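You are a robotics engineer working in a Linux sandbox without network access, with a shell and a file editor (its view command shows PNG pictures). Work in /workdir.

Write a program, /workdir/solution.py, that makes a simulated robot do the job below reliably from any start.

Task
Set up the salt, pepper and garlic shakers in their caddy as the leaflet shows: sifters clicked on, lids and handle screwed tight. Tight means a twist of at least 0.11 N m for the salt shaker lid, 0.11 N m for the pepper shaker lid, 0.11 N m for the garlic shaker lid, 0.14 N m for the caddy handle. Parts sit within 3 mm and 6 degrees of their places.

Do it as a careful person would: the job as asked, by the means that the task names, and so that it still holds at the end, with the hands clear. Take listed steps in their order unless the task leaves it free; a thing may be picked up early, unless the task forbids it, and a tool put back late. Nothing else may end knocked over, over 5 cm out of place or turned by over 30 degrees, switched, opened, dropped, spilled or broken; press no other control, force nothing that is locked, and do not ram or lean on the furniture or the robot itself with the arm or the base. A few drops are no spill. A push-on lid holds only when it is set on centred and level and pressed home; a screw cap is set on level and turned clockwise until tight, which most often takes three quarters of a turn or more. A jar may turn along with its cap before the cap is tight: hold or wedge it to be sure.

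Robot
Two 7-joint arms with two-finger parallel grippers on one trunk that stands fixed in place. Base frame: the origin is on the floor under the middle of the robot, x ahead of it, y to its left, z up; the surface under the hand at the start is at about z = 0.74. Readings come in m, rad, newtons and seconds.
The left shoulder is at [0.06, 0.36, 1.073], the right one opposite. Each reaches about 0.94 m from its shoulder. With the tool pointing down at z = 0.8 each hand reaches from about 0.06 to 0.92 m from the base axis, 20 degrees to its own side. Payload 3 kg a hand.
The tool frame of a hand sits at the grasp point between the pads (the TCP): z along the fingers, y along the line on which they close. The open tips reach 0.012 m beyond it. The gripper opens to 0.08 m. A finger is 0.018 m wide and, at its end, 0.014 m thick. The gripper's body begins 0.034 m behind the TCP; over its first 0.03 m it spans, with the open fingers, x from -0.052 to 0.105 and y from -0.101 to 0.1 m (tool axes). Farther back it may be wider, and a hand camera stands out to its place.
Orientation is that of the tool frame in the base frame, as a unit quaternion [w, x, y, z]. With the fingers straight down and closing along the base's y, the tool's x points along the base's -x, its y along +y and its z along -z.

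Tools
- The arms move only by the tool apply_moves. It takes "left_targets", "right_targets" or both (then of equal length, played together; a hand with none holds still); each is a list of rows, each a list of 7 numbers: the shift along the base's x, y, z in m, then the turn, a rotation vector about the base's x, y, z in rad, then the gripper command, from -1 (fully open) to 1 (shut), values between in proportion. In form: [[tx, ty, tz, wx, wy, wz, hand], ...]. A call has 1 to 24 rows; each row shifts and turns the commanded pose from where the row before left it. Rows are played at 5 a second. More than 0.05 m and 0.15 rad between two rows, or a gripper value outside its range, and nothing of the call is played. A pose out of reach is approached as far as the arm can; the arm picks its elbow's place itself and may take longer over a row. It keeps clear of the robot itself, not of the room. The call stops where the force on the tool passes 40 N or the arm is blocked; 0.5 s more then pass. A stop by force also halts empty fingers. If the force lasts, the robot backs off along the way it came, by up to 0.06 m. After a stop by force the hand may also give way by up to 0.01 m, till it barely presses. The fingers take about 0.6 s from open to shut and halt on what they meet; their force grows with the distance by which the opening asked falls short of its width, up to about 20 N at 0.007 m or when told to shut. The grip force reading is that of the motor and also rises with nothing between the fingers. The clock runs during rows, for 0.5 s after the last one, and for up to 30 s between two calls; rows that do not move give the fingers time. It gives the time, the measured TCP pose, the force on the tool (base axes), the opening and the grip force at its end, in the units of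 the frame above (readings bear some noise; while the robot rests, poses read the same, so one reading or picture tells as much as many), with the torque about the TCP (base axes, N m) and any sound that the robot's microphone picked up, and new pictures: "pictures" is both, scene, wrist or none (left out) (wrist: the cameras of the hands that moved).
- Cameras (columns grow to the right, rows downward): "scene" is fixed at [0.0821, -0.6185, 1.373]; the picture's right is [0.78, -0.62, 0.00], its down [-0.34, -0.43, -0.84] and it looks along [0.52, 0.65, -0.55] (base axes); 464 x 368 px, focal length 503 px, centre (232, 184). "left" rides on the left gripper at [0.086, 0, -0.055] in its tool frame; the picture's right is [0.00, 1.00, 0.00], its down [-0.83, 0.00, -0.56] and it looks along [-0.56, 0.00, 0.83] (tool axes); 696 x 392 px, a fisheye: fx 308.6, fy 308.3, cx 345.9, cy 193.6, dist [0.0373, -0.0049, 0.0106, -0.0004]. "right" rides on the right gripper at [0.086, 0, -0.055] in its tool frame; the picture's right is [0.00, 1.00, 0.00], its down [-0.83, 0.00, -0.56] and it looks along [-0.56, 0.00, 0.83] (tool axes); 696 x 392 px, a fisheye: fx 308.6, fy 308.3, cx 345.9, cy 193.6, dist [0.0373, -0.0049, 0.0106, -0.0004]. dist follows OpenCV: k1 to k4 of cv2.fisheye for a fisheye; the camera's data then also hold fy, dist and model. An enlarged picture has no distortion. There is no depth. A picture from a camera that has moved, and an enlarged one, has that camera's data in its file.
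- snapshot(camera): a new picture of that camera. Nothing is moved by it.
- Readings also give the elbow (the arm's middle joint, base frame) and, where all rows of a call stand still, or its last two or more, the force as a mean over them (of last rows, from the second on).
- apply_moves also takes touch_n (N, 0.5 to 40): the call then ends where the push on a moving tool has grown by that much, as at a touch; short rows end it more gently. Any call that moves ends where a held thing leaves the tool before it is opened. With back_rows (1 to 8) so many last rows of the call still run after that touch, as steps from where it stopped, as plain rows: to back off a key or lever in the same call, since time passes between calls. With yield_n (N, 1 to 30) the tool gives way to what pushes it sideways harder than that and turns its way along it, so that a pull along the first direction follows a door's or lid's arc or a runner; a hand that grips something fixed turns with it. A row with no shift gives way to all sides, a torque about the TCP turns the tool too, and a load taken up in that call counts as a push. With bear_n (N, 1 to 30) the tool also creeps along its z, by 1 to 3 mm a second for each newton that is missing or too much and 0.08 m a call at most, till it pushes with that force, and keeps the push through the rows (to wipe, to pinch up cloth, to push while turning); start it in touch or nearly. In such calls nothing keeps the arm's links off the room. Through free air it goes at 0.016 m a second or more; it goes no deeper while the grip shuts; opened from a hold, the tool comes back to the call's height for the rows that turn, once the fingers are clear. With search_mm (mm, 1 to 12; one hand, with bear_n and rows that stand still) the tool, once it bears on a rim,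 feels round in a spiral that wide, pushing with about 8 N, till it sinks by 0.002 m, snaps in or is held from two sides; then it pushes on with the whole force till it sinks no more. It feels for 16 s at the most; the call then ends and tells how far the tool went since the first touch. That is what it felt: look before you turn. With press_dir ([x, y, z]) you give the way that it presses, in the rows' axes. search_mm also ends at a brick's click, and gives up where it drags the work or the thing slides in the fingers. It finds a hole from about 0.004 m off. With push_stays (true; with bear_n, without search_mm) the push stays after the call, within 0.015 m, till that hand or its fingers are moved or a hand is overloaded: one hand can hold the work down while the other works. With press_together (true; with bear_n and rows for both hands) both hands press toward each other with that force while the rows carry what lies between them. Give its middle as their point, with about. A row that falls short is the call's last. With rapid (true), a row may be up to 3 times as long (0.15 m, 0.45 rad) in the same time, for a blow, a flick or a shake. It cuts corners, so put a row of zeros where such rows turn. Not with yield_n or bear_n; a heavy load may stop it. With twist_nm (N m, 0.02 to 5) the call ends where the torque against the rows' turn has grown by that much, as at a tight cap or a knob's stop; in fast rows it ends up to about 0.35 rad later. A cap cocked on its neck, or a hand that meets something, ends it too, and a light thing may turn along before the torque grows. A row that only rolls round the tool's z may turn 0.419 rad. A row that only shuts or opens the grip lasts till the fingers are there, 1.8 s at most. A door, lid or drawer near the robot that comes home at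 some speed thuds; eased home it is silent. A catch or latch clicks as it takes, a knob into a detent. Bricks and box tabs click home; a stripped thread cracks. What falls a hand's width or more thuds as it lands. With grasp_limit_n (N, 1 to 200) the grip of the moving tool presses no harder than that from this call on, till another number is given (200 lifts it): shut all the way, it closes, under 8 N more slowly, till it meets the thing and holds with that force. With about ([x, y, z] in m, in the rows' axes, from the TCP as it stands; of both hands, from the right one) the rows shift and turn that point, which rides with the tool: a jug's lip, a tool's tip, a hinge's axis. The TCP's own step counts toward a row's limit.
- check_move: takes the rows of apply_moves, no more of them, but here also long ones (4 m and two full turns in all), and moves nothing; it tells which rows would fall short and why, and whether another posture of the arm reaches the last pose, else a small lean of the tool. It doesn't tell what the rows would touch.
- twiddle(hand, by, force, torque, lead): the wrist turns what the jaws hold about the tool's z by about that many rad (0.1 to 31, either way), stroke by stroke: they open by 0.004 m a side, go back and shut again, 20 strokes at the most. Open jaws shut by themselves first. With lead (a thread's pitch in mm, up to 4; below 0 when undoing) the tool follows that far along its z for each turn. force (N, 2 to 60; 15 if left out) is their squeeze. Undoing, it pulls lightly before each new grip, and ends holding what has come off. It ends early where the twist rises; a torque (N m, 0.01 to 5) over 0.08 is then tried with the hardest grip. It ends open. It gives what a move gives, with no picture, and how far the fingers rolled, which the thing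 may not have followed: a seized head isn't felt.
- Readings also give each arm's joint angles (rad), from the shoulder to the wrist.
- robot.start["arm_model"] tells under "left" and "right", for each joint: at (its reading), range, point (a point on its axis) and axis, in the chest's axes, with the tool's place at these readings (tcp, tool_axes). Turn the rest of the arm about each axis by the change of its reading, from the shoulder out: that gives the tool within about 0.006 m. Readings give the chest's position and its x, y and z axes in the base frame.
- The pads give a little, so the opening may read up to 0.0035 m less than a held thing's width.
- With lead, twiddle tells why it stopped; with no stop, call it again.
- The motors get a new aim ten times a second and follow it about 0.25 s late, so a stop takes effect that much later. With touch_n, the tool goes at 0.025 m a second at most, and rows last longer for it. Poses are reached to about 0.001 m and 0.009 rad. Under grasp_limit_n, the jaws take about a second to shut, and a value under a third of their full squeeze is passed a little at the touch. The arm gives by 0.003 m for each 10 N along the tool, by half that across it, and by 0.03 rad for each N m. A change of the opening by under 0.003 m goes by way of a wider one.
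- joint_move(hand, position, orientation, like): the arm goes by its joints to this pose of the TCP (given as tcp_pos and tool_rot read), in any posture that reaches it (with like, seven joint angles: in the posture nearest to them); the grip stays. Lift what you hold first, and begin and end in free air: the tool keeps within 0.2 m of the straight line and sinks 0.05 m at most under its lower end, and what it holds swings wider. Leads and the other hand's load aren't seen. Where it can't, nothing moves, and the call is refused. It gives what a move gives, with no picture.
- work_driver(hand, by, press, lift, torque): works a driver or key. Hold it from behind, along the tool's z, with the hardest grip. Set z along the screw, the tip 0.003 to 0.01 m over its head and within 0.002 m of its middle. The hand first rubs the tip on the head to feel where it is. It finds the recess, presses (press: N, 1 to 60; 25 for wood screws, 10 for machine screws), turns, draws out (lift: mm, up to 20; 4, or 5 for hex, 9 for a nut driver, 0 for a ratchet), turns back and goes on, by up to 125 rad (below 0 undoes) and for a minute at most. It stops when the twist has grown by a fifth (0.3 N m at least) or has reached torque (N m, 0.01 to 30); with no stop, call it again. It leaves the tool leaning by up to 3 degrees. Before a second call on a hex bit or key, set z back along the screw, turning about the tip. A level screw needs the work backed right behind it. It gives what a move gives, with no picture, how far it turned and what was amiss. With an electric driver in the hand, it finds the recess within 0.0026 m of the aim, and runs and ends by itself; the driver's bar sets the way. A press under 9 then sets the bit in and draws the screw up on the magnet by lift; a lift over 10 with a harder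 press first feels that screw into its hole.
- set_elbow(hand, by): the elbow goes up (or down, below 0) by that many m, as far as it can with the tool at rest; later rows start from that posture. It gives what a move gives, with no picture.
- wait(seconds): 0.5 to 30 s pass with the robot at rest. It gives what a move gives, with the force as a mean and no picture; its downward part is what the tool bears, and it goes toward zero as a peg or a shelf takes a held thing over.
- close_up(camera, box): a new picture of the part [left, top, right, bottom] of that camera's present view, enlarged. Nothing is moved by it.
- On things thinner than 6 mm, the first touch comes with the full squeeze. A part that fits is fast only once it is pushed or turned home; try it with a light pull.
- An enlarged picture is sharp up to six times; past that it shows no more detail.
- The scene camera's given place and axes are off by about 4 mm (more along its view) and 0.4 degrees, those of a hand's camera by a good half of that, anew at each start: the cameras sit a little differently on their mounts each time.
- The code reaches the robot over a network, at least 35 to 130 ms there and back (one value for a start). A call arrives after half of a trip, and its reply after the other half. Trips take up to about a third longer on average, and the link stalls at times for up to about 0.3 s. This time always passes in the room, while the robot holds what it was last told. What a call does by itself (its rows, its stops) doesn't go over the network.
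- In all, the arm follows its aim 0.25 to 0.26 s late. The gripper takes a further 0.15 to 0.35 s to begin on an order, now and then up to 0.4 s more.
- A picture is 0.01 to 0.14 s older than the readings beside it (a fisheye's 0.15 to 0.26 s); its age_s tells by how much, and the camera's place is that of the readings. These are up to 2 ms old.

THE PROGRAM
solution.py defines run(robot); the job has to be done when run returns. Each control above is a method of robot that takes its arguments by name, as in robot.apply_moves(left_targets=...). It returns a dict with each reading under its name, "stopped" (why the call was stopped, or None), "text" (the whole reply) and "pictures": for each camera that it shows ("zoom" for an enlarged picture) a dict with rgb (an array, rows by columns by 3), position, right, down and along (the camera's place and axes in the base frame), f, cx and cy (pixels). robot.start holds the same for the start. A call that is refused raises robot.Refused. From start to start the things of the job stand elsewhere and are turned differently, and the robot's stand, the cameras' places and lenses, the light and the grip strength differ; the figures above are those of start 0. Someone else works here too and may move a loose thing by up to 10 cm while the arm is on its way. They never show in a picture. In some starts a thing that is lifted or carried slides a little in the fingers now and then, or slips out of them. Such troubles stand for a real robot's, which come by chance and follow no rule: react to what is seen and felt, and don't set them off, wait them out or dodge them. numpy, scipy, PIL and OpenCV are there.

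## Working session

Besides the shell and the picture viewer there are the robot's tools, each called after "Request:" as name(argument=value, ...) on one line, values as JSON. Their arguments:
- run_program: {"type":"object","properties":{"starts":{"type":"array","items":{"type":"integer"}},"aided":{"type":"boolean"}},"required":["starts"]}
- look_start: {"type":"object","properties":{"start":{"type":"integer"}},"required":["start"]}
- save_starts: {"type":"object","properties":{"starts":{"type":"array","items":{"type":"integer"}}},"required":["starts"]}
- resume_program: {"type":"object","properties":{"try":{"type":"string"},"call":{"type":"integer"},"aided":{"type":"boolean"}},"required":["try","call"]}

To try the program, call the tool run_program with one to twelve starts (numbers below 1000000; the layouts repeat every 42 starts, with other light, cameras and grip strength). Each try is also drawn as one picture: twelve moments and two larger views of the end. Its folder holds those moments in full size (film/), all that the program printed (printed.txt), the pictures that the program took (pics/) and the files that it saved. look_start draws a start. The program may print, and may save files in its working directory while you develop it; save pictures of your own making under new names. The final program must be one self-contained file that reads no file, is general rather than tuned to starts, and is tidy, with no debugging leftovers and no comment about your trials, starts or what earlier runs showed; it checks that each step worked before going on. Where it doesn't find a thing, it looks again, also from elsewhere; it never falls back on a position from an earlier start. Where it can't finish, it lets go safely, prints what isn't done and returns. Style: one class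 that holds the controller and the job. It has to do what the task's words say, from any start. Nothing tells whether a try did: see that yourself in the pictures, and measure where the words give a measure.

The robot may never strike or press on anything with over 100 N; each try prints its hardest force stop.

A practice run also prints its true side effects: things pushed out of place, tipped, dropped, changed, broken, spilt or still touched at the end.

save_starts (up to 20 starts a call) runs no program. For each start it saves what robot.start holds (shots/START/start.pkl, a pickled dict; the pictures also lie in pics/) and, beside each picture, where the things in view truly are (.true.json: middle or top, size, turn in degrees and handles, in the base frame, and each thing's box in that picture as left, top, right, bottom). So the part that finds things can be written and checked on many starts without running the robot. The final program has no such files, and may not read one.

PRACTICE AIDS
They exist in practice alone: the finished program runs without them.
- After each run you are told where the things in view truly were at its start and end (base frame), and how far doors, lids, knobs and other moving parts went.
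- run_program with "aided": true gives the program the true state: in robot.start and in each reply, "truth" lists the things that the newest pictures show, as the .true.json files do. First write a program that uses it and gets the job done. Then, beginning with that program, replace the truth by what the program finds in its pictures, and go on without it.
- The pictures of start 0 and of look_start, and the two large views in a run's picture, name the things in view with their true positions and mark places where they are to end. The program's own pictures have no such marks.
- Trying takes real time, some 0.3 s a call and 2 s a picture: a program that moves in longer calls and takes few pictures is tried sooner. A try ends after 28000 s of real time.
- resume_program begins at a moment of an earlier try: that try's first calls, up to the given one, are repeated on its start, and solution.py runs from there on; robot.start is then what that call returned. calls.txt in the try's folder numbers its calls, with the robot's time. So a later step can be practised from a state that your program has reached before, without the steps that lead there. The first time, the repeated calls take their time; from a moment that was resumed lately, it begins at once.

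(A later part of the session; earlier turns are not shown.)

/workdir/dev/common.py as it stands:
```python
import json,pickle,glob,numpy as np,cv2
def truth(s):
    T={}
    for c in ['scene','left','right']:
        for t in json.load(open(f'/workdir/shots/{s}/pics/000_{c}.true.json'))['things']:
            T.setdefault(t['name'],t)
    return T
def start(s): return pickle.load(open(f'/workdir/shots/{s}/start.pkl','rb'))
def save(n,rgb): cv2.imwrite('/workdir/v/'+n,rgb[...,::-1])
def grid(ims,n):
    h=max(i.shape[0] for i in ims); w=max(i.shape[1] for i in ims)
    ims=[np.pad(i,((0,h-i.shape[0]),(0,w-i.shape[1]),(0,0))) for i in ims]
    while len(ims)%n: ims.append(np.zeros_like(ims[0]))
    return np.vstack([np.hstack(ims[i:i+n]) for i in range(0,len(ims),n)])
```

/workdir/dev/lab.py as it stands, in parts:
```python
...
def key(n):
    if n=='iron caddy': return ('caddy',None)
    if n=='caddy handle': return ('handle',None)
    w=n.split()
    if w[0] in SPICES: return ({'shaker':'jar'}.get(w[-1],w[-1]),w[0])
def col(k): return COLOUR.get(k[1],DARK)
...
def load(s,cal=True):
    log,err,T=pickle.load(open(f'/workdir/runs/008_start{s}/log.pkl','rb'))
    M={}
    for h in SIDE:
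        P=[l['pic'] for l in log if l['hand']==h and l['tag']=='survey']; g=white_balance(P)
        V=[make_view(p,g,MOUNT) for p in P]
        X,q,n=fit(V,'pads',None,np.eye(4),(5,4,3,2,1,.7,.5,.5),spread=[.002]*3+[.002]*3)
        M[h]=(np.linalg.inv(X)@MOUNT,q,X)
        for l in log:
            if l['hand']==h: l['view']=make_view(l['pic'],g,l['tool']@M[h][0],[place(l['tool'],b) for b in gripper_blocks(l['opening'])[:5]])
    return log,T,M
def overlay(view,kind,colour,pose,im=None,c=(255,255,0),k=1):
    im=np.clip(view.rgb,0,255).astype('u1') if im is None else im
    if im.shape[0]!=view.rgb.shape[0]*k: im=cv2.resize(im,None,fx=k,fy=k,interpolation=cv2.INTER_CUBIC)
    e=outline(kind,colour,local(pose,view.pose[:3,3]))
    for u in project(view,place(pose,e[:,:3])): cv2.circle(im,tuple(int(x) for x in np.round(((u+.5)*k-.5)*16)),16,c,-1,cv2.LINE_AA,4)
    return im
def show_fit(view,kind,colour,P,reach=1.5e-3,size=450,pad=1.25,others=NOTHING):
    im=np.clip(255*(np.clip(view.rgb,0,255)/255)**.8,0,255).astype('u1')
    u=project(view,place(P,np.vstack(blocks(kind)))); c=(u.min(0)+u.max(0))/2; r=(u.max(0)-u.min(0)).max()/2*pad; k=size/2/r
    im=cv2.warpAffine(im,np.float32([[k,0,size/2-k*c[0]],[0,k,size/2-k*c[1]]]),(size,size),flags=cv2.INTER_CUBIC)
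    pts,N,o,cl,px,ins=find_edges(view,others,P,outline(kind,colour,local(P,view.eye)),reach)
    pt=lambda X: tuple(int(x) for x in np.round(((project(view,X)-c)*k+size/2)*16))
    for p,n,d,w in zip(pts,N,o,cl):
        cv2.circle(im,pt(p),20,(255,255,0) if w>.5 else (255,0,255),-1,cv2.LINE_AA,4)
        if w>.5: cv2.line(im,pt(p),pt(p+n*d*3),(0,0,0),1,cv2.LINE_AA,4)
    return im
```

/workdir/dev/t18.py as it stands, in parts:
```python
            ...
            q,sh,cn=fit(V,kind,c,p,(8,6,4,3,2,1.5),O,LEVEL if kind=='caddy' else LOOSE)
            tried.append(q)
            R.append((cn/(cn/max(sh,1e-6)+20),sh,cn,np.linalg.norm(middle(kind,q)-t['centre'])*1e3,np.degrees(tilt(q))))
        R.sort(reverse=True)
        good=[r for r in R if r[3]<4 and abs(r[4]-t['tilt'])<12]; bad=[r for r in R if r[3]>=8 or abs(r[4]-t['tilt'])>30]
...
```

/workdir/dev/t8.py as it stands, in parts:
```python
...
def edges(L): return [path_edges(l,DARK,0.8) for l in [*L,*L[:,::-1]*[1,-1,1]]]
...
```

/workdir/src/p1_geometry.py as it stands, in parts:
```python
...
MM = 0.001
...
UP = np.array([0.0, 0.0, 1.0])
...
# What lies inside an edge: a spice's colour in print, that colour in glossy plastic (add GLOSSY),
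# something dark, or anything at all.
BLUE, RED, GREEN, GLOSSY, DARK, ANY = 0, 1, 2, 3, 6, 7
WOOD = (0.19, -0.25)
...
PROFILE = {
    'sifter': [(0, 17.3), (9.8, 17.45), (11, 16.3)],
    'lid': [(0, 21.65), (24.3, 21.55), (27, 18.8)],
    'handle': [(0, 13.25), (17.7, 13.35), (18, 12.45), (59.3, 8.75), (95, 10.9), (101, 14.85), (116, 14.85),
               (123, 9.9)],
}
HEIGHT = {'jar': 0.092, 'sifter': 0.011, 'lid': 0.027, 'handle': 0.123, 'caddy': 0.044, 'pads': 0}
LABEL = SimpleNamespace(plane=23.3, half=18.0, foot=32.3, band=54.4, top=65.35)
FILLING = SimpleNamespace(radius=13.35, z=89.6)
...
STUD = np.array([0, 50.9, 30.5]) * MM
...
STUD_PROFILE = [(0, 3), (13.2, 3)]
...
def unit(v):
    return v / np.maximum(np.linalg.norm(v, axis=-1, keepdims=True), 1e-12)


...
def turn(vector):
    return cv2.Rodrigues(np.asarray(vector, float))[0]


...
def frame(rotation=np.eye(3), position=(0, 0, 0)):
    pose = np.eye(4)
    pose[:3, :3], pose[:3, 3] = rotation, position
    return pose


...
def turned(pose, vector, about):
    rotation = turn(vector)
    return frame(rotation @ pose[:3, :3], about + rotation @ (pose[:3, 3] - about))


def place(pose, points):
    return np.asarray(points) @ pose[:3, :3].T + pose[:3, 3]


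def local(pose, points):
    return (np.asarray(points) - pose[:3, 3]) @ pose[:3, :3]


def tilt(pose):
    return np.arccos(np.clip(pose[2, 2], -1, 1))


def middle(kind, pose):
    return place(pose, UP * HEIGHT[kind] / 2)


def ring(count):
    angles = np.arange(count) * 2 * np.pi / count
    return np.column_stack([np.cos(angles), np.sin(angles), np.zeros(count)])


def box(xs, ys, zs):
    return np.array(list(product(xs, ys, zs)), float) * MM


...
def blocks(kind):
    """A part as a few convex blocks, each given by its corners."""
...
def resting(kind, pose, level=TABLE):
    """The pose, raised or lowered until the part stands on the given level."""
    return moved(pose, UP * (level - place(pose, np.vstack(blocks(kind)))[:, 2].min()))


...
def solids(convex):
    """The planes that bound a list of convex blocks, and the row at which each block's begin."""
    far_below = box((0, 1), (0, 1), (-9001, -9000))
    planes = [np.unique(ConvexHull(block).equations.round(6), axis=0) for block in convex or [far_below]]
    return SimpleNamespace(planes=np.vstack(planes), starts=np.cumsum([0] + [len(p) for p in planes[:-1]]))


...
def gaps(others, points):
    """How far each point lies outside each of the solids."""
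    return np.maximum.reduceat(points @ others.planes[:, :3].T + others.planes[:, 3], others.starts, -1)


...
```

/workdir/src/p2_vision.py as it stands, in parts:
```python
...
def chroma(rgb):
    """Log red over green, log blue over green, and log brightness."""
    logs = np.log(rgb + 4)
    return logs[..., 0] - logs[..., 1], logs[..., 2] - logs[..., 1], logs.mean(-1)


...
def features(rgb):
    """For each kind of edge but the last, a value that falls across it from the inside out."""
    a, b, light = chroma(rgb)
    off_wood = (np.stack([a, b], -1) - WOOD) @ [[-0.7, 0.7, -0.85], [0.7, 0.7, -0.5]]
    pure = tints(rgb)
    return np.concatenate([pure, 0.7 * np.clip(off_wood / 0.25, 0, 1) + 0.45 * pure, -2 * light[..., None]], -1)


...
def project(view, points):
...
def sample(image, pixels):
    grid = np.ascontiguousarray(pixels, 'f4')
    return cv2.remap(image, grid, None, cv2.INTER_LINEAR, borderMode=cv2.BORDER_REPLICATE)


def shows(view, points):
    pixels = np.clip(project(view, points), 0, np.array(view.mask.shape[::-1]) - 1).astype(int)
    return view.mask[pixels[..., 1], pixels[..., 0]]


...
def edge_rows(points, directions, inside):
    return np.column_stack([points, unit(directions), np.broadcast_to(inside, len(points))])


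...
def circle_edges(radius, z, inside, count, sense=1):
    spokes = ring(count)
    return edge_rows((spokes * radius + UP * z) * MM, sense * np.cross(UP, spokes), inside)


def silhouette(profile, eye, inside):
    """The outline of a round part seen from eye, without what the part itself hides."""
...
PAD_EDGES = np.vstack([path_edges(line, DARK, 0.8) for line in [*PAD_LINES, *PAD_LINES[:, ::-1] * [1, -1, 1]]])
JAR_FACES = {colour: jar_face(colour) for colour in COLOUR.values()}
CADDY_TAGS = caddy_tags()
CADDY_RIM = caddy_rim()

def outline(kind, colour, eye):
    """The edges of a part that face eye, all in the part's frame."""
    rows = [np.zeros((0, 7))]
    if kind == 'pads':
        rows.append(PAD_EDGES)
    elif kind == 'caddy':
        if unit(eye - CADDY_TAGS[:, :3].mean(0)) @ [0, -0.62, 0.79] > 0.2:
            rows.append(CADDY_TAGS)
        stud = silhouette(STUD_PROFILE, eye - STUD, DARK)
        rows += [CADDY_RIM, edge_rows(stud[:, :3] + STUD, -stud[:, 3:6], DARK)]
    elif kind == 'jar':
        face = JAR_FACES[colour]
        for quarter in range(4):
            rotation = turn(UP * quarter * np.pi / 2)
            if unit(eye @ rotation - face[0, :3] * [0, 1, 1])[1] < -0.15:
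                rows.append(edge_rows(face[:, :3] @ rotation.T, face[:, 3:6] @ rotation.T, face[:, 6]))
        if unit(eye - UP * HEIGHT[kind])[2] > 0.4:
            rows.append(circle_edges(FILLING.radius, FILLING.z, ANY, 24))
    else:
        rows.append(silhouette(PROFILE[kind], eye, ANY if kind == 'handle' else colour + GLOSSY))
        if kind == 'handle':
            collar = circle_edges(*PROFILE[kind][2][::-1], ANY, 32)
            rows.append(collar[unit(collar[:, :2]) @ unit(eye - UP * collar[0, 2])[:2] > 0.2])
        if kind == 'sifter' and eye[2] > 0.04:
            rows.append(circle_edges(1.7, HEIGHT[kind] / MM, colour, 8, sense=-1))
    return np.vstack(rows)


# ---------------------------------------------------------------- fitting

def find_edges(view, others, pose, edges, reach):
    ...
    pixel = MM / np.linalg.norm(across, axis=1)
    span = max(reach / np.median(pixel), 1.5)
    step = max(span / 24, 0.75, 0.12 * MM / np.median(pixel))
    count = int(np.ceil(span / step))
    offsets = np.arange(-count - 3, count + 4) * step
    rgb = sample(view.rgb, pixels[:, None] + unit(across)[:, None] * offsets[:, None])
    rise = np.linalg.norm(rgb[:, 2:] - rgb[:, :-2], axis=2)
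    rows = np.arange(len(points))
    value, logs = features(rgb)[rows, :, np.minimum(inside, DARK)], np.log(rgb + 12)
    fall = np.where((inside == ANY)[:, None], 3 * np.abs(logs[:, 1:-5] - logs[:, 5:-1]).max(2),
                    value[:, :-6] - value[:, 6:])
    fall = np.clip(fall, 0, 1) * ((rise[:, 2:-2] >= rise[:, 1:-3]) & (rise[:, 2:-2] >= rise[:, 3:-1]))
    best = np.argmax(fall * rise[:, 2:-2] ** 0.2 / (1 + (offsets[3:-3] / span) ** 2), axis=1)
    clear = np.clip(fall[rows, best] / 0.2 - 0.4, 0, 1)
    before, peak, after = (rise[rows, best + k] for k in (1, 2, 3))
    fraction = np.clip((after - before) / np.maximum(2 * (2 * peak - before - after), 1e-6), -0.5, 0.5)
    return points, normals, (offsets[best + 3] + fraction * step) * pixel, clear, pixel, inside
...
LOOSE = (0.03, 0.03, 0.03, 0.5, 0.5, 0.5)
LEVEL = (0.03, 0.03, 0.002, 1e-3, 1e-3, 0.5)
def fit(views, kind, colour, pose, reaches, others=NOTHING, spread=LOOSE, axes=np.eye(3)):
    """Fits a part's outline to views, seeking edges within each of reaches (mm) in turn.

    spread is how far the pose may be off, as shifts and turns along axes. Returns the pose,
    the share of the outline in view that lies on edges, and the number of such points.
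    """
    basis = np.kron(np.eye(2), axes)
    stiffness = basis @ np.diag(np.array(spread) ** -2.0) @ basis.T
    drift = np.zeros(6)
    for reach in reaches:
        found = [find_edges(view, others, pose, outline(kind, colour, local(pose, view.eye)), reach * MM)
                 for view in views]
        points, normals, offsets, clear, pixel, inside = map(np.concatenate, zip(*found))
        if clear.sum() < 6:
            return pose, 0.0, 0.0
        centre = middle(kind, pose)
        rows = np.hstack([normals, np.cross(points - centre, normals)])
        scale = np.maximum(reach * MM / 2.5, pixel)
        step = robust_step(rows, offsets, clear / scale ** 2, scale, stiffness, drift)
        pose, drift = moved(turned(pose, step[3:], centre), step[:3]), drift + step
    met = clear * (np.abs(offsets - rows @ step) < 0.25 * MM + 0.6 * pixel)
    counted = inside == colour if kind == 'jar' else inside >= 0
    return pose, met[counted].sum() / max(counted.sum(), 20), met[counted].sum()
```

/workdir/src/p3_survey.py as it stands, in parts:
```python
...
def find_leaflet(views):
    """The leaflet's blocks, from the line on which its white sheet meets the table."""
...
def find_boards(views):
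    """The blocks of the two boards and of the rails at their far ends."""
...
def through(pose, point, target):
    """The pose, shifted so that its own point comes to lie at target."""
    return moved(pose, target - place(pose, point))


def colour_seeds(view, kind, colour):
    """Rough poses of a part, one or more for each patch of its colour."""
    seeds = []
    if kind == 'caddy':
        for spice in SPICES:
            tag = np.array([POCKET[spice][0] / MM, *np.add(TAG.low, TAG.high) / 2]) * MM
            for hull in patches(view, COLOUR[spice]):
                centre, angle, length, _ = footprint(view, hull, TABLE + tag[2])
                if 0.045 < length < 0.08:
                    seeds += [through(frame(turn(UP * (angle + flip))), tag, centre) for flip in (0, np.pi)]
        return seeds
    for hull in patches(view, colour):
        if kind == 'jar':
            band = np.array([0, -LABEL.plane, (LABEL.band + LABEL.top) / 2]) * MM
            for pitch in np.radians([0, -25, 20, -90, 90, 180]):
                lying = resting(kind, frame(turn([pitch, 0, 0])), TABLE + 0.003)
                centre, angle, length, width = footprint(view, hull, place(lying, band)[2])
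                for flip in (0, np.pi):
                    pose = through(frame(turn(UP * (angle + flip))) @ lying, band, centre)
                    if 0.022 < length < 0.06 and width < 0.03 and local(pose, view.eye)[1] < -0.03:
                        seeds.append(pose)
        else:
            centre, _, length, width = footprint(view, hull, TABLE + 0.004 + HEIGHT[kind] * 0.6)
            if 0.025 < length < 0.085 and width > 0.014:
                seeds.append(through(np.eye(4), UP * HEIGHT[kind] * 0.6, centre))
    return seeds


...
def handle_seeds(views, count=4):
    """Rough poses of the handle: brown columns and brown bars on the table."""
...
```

View /workdir/v/a.png

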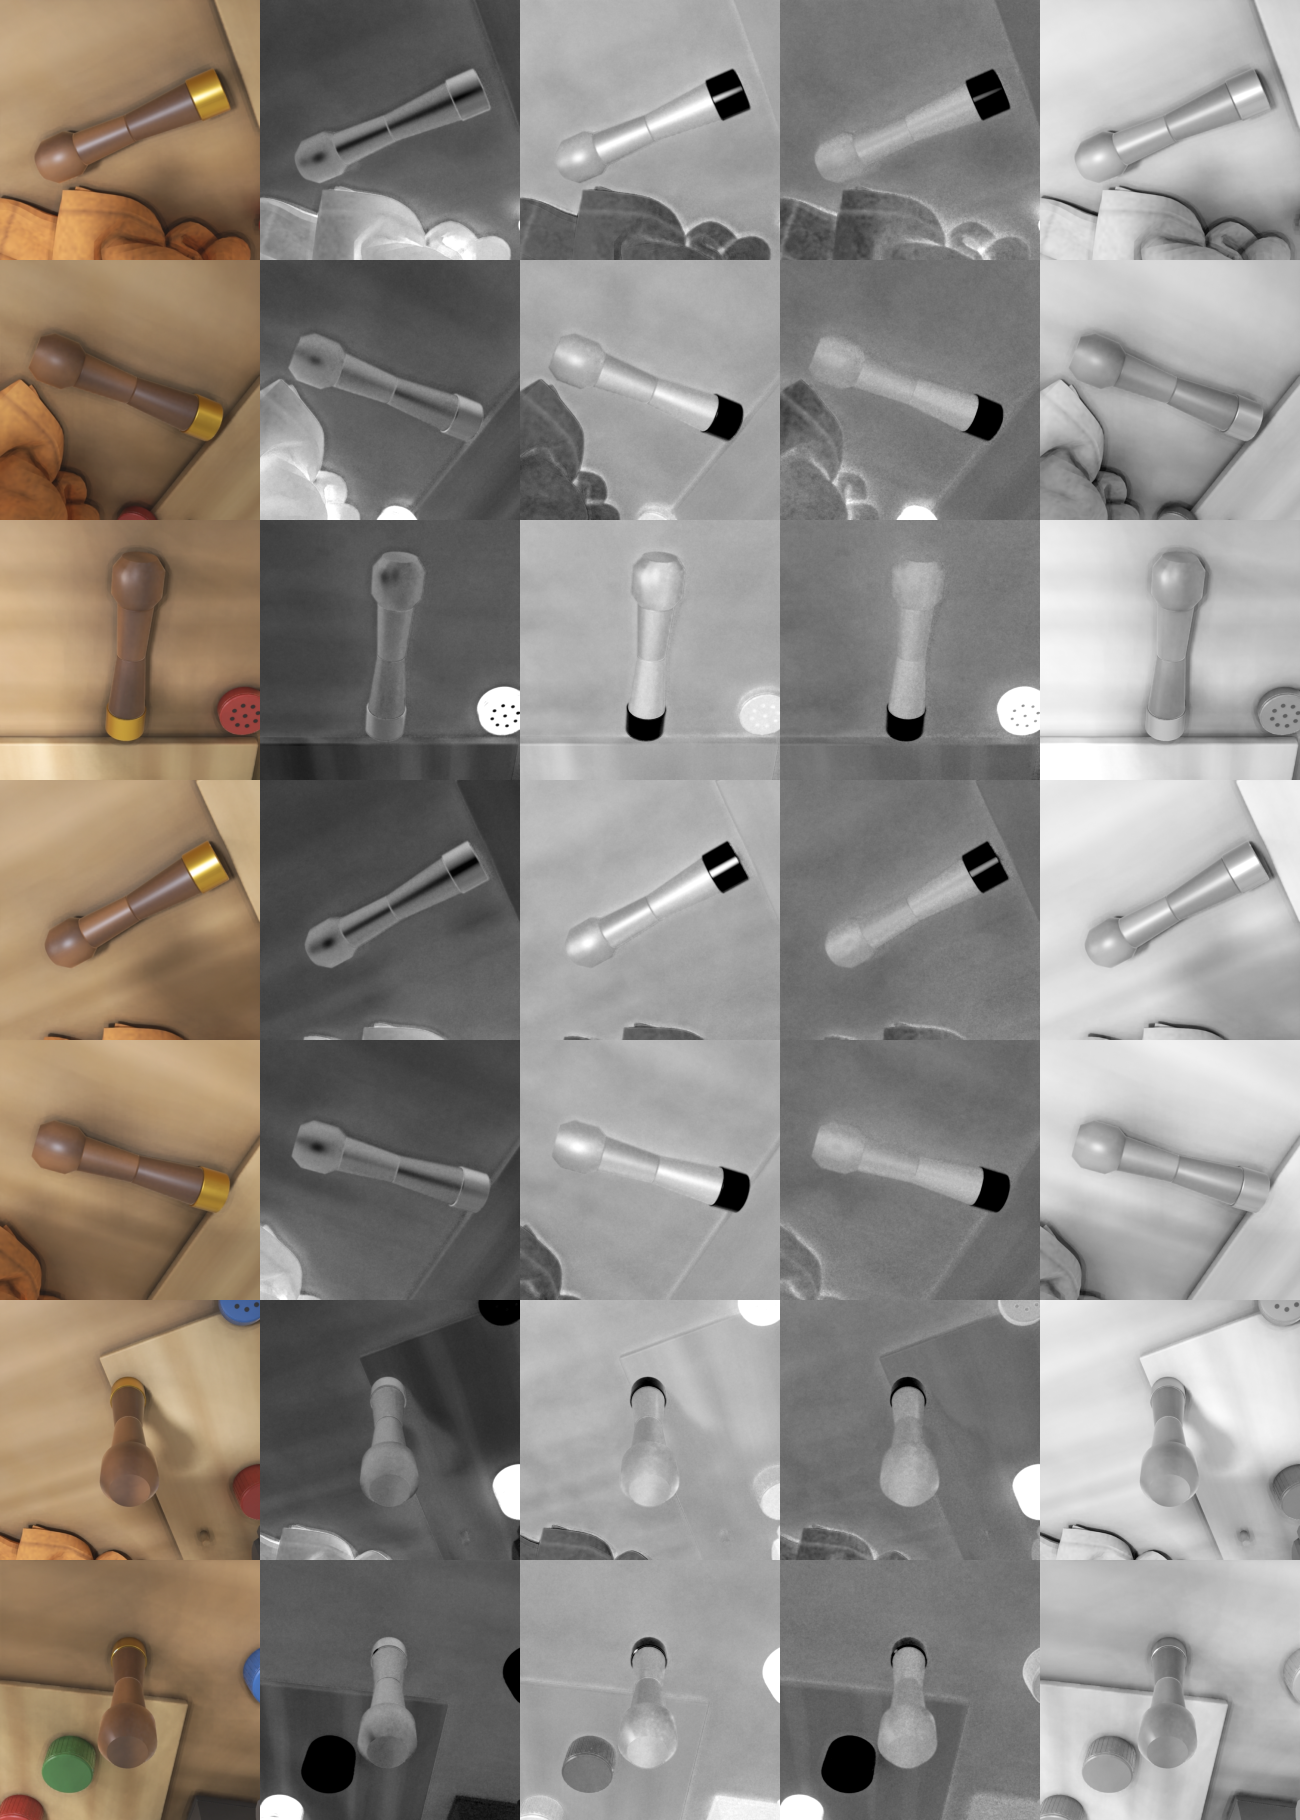

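```bash
cd /workdir && python - <<'E'
p='src/p1_geometry.py'; s=open(p).read()
s=s.replace("""# something dark, or anything at all.
BLUE, RED, GREEN, GLOSSY, DARK, ANY = 0, 1, 2, 3, 6, 7""","""# something dark, the handle's wood, its ferrule, or anything at all.
BLUE, RED, GREEN, GLOSSY, DARK, WALNUT, BRASS, ANY = 0, 1, 2, 3, 6, 7, 8, 9""")
open(p,'w').write(s)
p='src/p2_vision.py'; s=open(p).read()
s=s.replace("""    return np.concatenate([pure, 0.7 * np.clip(off_wood / 0.25, 0, 1) + 0.45 * pure, -2 * light[..., None]], -1)""",
"""    rest = np.stack([-2 * light, np.minimum(6 * a + 2.2 * b, 2.2), np.clip(-2.5 * b - 0.8, 0, 1)], -1)
    return np.concatenate([pure, 0.7 * np.clip(off_wood / 0.25, 0, 1) + 0.45 * pure, rest], -1)""")
s=s.replace("np.minimum(inside, DARK)","np.minimum(inside, BRASS)")
a=s.index("def outline("); b=s.index("# ---------------------------------------------------------------- fitting")
s=s[:a]+'''def facing_quarters(eye, least):
    """The turns that bring a jar's first face to each of those that face eye by at least that cosine."""
    quarters = [turn(UP * k * np.pi / 2) for k in range(4)]
    return [q for q in quarters if -unit(eye @ q - np.array([0, -LABEL.plane, LABEL.band]) * MM)[1] > least]


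def outline(kind, colour, view, pose):
    """The edges of a part that face a camera and are large enough for it, in the part's frame."""
    eye = local(pose, view.eye)
    pixel = np.linalg.norm(eye) / view.focal[0]
    rows = [np.zeros((0, 7))]
    if kind == 'pads':
        rows.append(PAD_EDGES)
    elif kind == 'caddy':
        if unit(eye - CADDY_TAGS[:, :3].mean(0)) @ [0, -0.62, 0.79] > 0.2:
            rows.append(CADDY_TAGS)
        rows.append(CADDY_RIM)
    elif kind == 'stud':
        rows.append(silhouette(PROFILE[kind], eye, ANY))
    elif kind == 'jar':
        face = JAR_FACES[colour]
        for quarter in facing_quarters(eye, max(0.15, pixel / (2.6 * MM))):
            rows.append(edge_rows(face[:, :3] @ quarter.T, face[:, 3:6] @ quarter.T, face[:, 6]))
        if unit(eye - UP * HEIGHT[kind])[2] > 0.4:
            rows.append(circle_edges(FILLING.radius, FILLING.z, ANY, 24))
    elif kind == 'handle':
        z, radius = PROFILE[kind][1]
        body, collar = silhouette(PROFILE[kind], eye, WALNUT), circle_edges(12.45, 18, BRASS, 32, sense=-1)
        body[body[:, 2] < (z + 0.1) * MM, 6] = BRASS
        rows += [body, collar[unit(collar[:, :2]) @ unit(eye - UP * z * MM)[:2] > 0.2]]
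    else:
        rows.append(silhouette(PROFILE[kind], eye, colour + GLOSSY))
        if kind == 'sifter' and eye[2] > 0.04 and pixel < 0.5 * MM:
            rows.append(circle_edges(1.7, HEIGHT[kind] / MM, colour, 8, sense=-1))
    return np.vstack(rows)


'''+s[b:]
s=s.replace("        z, radius = PROFILE[kind][1]\n","        z = PROFILE[kind][1][0]\n")
s=s.replace("outline(kind, colour, local(pose, view.eye))","outline(kind, colour, view, pose)")
s=s.replace("""    elif kind == 'stud':
        rows.append(silhouette(PROFILE[kind], eye, ANY))
""","")
s=s.replace("""        rows.append(CADDY_RIM)
""","""        rows.append(CADDY_RIM)
        if pixel < 0.5 * MM:
            rows.append(silhouette(STUD_PROFILE, eye - STUD, ANY) + [*STUD, 0, 0, 0, 0])
""")
open(p,'w').write(s)
p='src/p3_survey.py'; s=open(p).read()
s=s.replace("for pitch in np.radians([0, -25, 20, -90, 90, 180]):","for pitch in np.radians([0, -22, 18, -90]):")
s=s.replace("""                for flip in (0, np.pi):
                    pose = through(frame(turn(UP * (angle + flip))) @ lying, band, centre)
                    if 0.022 < length < 0.06 and width < 0.03 and local(pose, view.eye)[1] < -0.03:
                        seeds.append(pose)""","""                for flip in (0, np.pi):
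                    pose = through(frame(turn(UP * (angle + flip))) @ lying, band, centre)
                    if 0.022 < length < 0.06 and width < 0.03 and local(pose, view.eye)[1] < -0.03:
                        seeds.append(pose)""")
s+='''

def upside_down(kind, pose):
    """The pose turned over, so that the part's outline stays much as it was."""
    pivot = (LABEL.band + LABEL.top) / 2 * MM if kind == 'jar' else HEIGHT[kind] / 2
    return turned(pose, pose[:3, 0] * np.pi, place(pose, UP * pivot))


def greyness(views, pose):
    """The share of a jar's faces, below their coloured bands, that shows as paper or salt or pepper."""
    face = box(np.linspace(-16, 16, 7), [-LABEL.plane], np.linspace(10, 52, 12))
    grey = [0]
    for view in views:
        for quarter in facing_quarters(local(pose, view.eye), 0.4):
            points = place(pose, face @ quarter.T)
            a, b, _ = chroma(sample(view.rgb, project(view, points)[None])[0])
            grey += list(np.hypot(a, b)[shows(view, points)] < 0.13)
    return np.mean(grey)
'''
open(p,'w').write(s)
p='dev/lab.py'; s=open(p).read()
s=s.replace("outline(kind,colour,local(pose,view.pose[:3,3]))","outline(kind,colour,view,pose)").replace("outline(kind,colour,local(P,view.eye))","outline(kind,colour,view,P)")
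open(p,'w').write(s)
p='dev/t18.py'; s=open(p).read()
s=s.replace("            tried.append(q)\n","            tried.append(q)\n            if kind=='jar' and sh>.2 and greyness(V,upside_down(kind,q))>greyness(V,q): q,sh,cn=fit(V,kind,c,upside_down(kind,q),(3,2,1.5),O)\n")
open(p,'w').write(s)
E
cd dev; export OMP_NUM_THREADS=1 OPENBLAS_NUM_THREADS=1; python t18.py 0 2 10 11 16 19 > /tmp/a.txt & python t18.py 23 25 30 34 35 41 > /tmp/b.txt; wait; cat /tmp/a.txt /tmp/b.txt | grep -E "start|<<<|handle|good 0.[0-4]"
```

```text
start 0 furn 2.2s
  salt shaker        t 0 seeds 83/89 1.6s good 0.56 n 34 e  2.9 t  2 | bad 0.68 n 95 e 26.9 t178 <<<<
  caddy handle       t 0 seeds 28/28 1.4s good 0.73 n328 e  1.1 t  0 | bad 0.21 n121 e244.3 t 95 
start 2 furn 2.3s
  pepper shaker      t 0 seeds 80/84 1.5s good - | bad 0.67 n 77 e 28.3 t179 <<<<
  caddy handle       t 0 seeds 28/28 1.4s good 0.58 n315 e  1.1 t  0 | bad 0.30 n 44 e482.0 t 14 
start 10 furn 2.4s
  salt shaker        t 0 seeds 92/96 1.9s good - | bad 0.56 n102 e 27.3 t174 <<<<
  pepper shaker      t 0 seeds 95/106 1.9s good - | bad 0.69 n 97 e 26.6 t176 <<<<
  pepper sifter      t25 seeds  7/14 0.2s good - | bad 0.31 n 72 e344.9 t 19 <<<<
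  caddy handle       t89 seeds 28/28 1.5s good 0.72 n431 e  3.8 t 89 | bad 0.24 n137 e 18.4 t 92 
start 11 furn 2.4s
  salt shaker        t 0 seeds 76/77 1.5s good 0.71 n100 e  1.1 t  1 | bad 0.68 n115 e 28.5 t176 <<<<
  garlic shaker      t 0 seeds 84/85 1.4s good 0.64 n 38 e  1.4 t  1 | bad 0.55 n 77 e291.3 t 86 <<<<
  caddy handle       t 0 seeds 22/22 1.2s good 0.64 n462 e  1.1 t  0 | bad 0.20 n135 e292.2 t 92 
start 16 furn 2.2s
  salt shaker        t 0 seeds 87/88 1.5s good 0.56 n 56 e  1.8 t  3 | bad 0.63 n 82 e 29.9 t178 <<<<
  garlic shaker      t15 seeds 108/112 2.0s good 0.65 n 91 e  1.0 t 16 | bad 0.57 n 80 e  9.2 t  6 <<<<
  caddy handle       t 0 seeds 22/22 1.3s good 0.59 n441 e  1.0 t  1 | bad 0.26 n 50 e559.4 t 29 
start 19 furn 2.2s
  salt shaker        t19 seeds 92/93 1.9s good - | bad 0.40 n 56 e227.3 t138 <<<<
  garlic shaker      t 0 seeds 86/87 1.8s good 0.50 n 20 e  1.9 t  2 | bad 0.40 n 40 e 41.3 t121 <<<<
  caddy handle       t 0 seeds 28/28 1.6s good 0.50 n344 e  1.2 t  0 | bad 0.18 n125 e 72.5 t 89 
start 23 furn 2.3s
  iron caddy         t 0 seeds 43/58 1.6s good 0.47 n689 e  1.7 t  0 | bad 0.29 n201 e174.2 t  0 
  salt shaker        t15 seeds 85/86 1.7s good - | bad 0.55 n 55 e 17.2 t 92 <<<<
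  pepper shaker      t 0 seeds 85/92 1.9s good - | bad 0.80 n149 e 28.2 t178 <<<<
  garlic shaker      t 0 seeds 95/95 1.8s good 0.00 n  0 e  2.7 t  3 | bad 0.54 n 50 e452.0 t113 <<<<
  caddy handle       t 0 seeds  4/ 4 0.5s good 0.52 n269 e  2.2 t  0 | bad 0.08 n 37 e516.1 t 20 
start 25 furn 2.2s
  pepper shaker      t 0 seeds 78/82 1.5s good - | bad 0.80 n119 e 28.2 t179 <<<<
  caddy handle       t89 seeds 27/27 1.4s good 0.61 n399 e  1.9 t 89 | bad 0.27 n174 e 10.6 t 90 
start 30 furn 2.3s
  salt shaker        t31 seeds 86/87 1.8s good 0.68 n 68 e  2.9 t 30 | bad 0.80 n112 e 25.6 t148 <<<<
  garlic shaker      t 0 seeds 95/95 1.8s good 0.35 n 21 e  2.8 t  3 | bad 0.36 n 36 e  9.4 t 13 <<<<
  caddy handle       t 0 seeds 28/28 1.4s good 0.60 n325 e  2.0 t  0 | bad 0.10 n 64 e549.4 t 72 
start 34 furn 2.3s
  caddy handle       t 0 seeds 16/16 1.0s good 0.63 n480 e  2.8 t  1 | bad 0.17 n 43 e344.3 t 19 
start 35 furn 2.2s
  pepper shaker      t 0 seeds 79/82 1.5s good 0.71 n 55 e  2.2 t  3 | bad 0.69 n108 e 29.7 t178 <<<<
  caddy handle       t 0 seeds 28/28 1.4s good 0.57 n373 e  2.3 t  1 | bad 0.21 n128 e313.3 t 73 
start 41 furn 2.2s
  iron caddy         t 0 seeds 39/51 1.4s good 0.48 n658 e  1.1 t  0 | bad 0.26 n171 e226.5 t  0 
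  salt shaker        t 0 seeds 71/75 1.4s good 0.49 n 25 e  1.1 t  3 | bad 0.57 n 71 e 30.0 t179 <<<<
  garlic shaker      t18 seeds 103/105 1.9s good 0.03 n  1 e  1.1 t 18 | bad 0.39 n 31 e585.6 t167 <<<<
  caddy handle       t89 seeds 27/28 1.5s good 0.55 n276 e  1.9 t 90 | bad 0.23 n105 e124.9 t 87 
```

```bash
cd /workdir && python - <<'E'
p='src/p2_vision.py'; s=open(p).read()
s=s.replace("pixel / (2.6 * MM)","pixel / (4.5 * MM)")
s=s.replace("""    spread is how far the pose may be off, as shifts and turns along axes. Returns the pose,
    the share of the outline in view that lies on edges, and the number of such points.""","""    spread is how far the pose may be off, as shifts and turns along axes. Returns the pose
    and its support: about the share of the outline in view that lies on edges.""")
s=s.replace("return pose, 0.0, 0.0","return pose, 0.0")
s=s.replace("return pose, met[counted].sum() / max(counted.sum(), 20), met[counted].sum()","return pose, met[counted].sum() / (counted.sum() + 15)")
open(p,'w').write(s)
p='src/p3_survey.py'; s=open(p).read()
s+='''

def hover(kind, pose):
    """How far a part's lowest point lies outside the range of the table's and the boards' tops."""
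    lowest = TABLE + pose[2, 3] - resting(kind, pose)[2, 3]
    return max(TABLE - lowest, lowest - TABLE - 0.009, 0)


def alike(kind, a, b):
    axis = 0 if kind == 'caddy' else 2
    return np.linalg.norm(middle(kind, a) - middle(kind, b)) < 0.004 and a[:3, axis] @ b[:3, axis] > 0.99


def best_fit(views, part, seeds, reaches, others):
    """The fits of a part from each of the seeds, as pairs of a score and a pose, the best first."""
    found, tried = [], []
    spread = LEVEL if part.kind == 'caddy' else LOOSE
    for seed in seeds:
        if any(alike(part.kind, seed, pose) for pose in tried):
            continue
        pose, support = fit(views, part.kind, part.colour, seed, reaches, others, spread)
        if part.kind == 'jar' and abs(pose[2, 2]) < 0.6 and support > 0.2:
            pose = max(pose, upside_down('jar', pose), key=lambda option: greyness(views, option))
        tried += [seed, pose]
        found.append((support * np.interp(hover(part.kind, pose), [0.004, 0.015], [1, 0.6]), pose))
    return sorted(found, key=lambda entry: -entry[0])


def variants(kind, pose):
    """The pose and those that an outline may be mistaken for."""
    if kind not in ('sifter', 'lid'):
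        return [pose]
    level = through(np.eye(4), UP * HEIGHT[kind] / 2, middle(kind, pose))
    return [pose, level] + [turned(level, 0.45 * axis, middle(kind, pose)) for axis in ring(5)]


def search(views, parts, known, leaflet, others):
    """Finds parts in wide views, away from the known ones. Returns triples of score, part and pose."""
    def vacant(kind, pose):
        centre = middle(kind, pose)
        return (0.25 < centre[0] < 1.05 and abs(centre[1]) < 0.66 and gaps(leaflet, centre)[0] > 0.005
                and gaps(taken, centre).min() > 0.002)

    taken, options, found = solids(known), [], []
    for part in parts:
        if part.kind == 'handle':
            seeds = handle_seeds(views)
        else:
            seeds = [seed for view in views for seed in colour_seeds(view, part.kind, part.colour)]
        reaches = (8, 6, 4, 3, 2, 1.5)
        fits = best_fit(views, part, [seed for seed in seeds if vacant(part.kind, seed)], reaches, others)
        again = [option for _, pose in fits[:6] for option in variants(part.kind, pose)]
        fits += best_fit(views, part, again, reaches[2:], others)
        options += [(score, part, pose) for score, pose in fits if score > 0.25]
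    for score, part, pose in sorted(options, key=lambda option: -option[0] - (option[1].kind == 'caddy')):
        if all(part is not other for _, other, _ in found) and vacant(part.kind, pose):
            found.append((score, part, pose))
            known = known + [place(pose, block) for block in blocks(part.kind)]
            taken = solids(known)
    return found
'''
open(p,'w').write(s)
p='dev/lab.py'; s=open(p).read()
s=s.replace("X,q,n=fit","X,q=fit")
s+='''
def parts_of(T): return [SimpleNamespace(name=n,kind=key(n)[0],spice=key(n)[1],colour=col(key(n))) for n in T if key(n)]
'''
open(p,'w').write(s)
E
cd dev; cat > t18.py <<'E'
from lab import *
import sys
for s in (map(int,sys.argv[1:]) if sys.argv[1:] else S):
    log,T,M=load(s)
    V=[l['view'] for l in log if l['tag']=='survey']
    leaf=find_leaflet(V); slabs,rails=find_boards(V); L=solids(leaf); O=solids(leaf+rails)
    t1=time.time(); P=parts_of(T)
    F=search(V,P,[],L,O)
    print('start',s,'%.1fs'%(time.time()-t1),'found',len(F),' '.join('%.2f'%f[0] for f in F))
    for sc,p,q in F:
        t=T[p.name]; e=np.linalg.norm(middle(p.kind,q)-t['centre'])*1e3; dt=np.degrees(tilt(q))-t['tilt']
        if e>3.5 or abs(dt)>7 or sc<.4: print('   ',p.name,'t',t['tilt'],'score %.2f e %.1f dt %.0f'%(sc,e,dt))
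E
export OMP_NUM_THREADS=1 OPENBLAS_NUM_THREADS=1; python t18.py 0 2 10 11 16 19 > /tmp/a.txt & python t18.py 23 25 30 34 35 41 > /tmp/b.txt; wait; cat /tmp/a.txt /tmp/b.txt
```

```text
start 0 13.9s found 11 0.74 0.86 0.84 0.82 0.82 0.80 0.75 0.74 0.73 0.72 0.67
start 2 13.3s found 11 0.75 0.92 0.82 0.81 0.74 0.73 0.72 0.71 0.65 0.64 0.59
start 10 13.9s found 11 0.60 0.89 0.78 0.75 0.72 0.68 0.68 0.64 0.64 0.52 0.42
    caddy handle t 89 score 0.72 e 3.8 dt -0
    pepper sifter t 25 score 0.68 e 5.1 dt -6
start 11 13.2s found 11 0.67 0.82 0.80 0.79 0.78 0.76 0.71 0.64 0.64 0.61 0.58
start 16 12.9s found 11 0.55 0.89 0.82 0.82 0.75 0.75 0.69 0.65 0.63 0.63 0.60
start 19 13.2s found 11 0.71 0.89 0.80 0.78 0.72 0.66 0.66 0.66 0.62 0.58 0.51
start 23 13.8s found 11 0.47 0.78 0.72 0.72 0.70 0.65 0.65 0.65 0.63 0.53 0.52
    salt shaker t 15 score 0.70 e 3.8 dt -2
start 25 13.7s found 11 0.68 0.80 0.80 0.79 0.79 0.79 0.78 0.74 0.72 0.66 0.61
    salt sifter t 0 score 0.78 e 1.1 dt 8
start 30 13.8s found 11 0.51 0.81 0.77 0.74 0.70 0.68 0.67 0.67 0.64 0.60 0.52
    pepper shaker lid t 0 score 0.67 e 1.1 dt 8
start 34 12.9s found 11 0.55 0.82 0.77 0.75 0.75 0.72 0.70 0.68 0.65 0.64 0.61
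start 35 13.1s found 11 0.54 0.83 0.81 0.80 0.78 0.74 0.72 0.72 0.70 0.66 0.58
start 41 12.4s found 11 0.48 0.84 0.83 0.81 0.79 0.76 0.75 0.71 0.70 0.57 0.54
```

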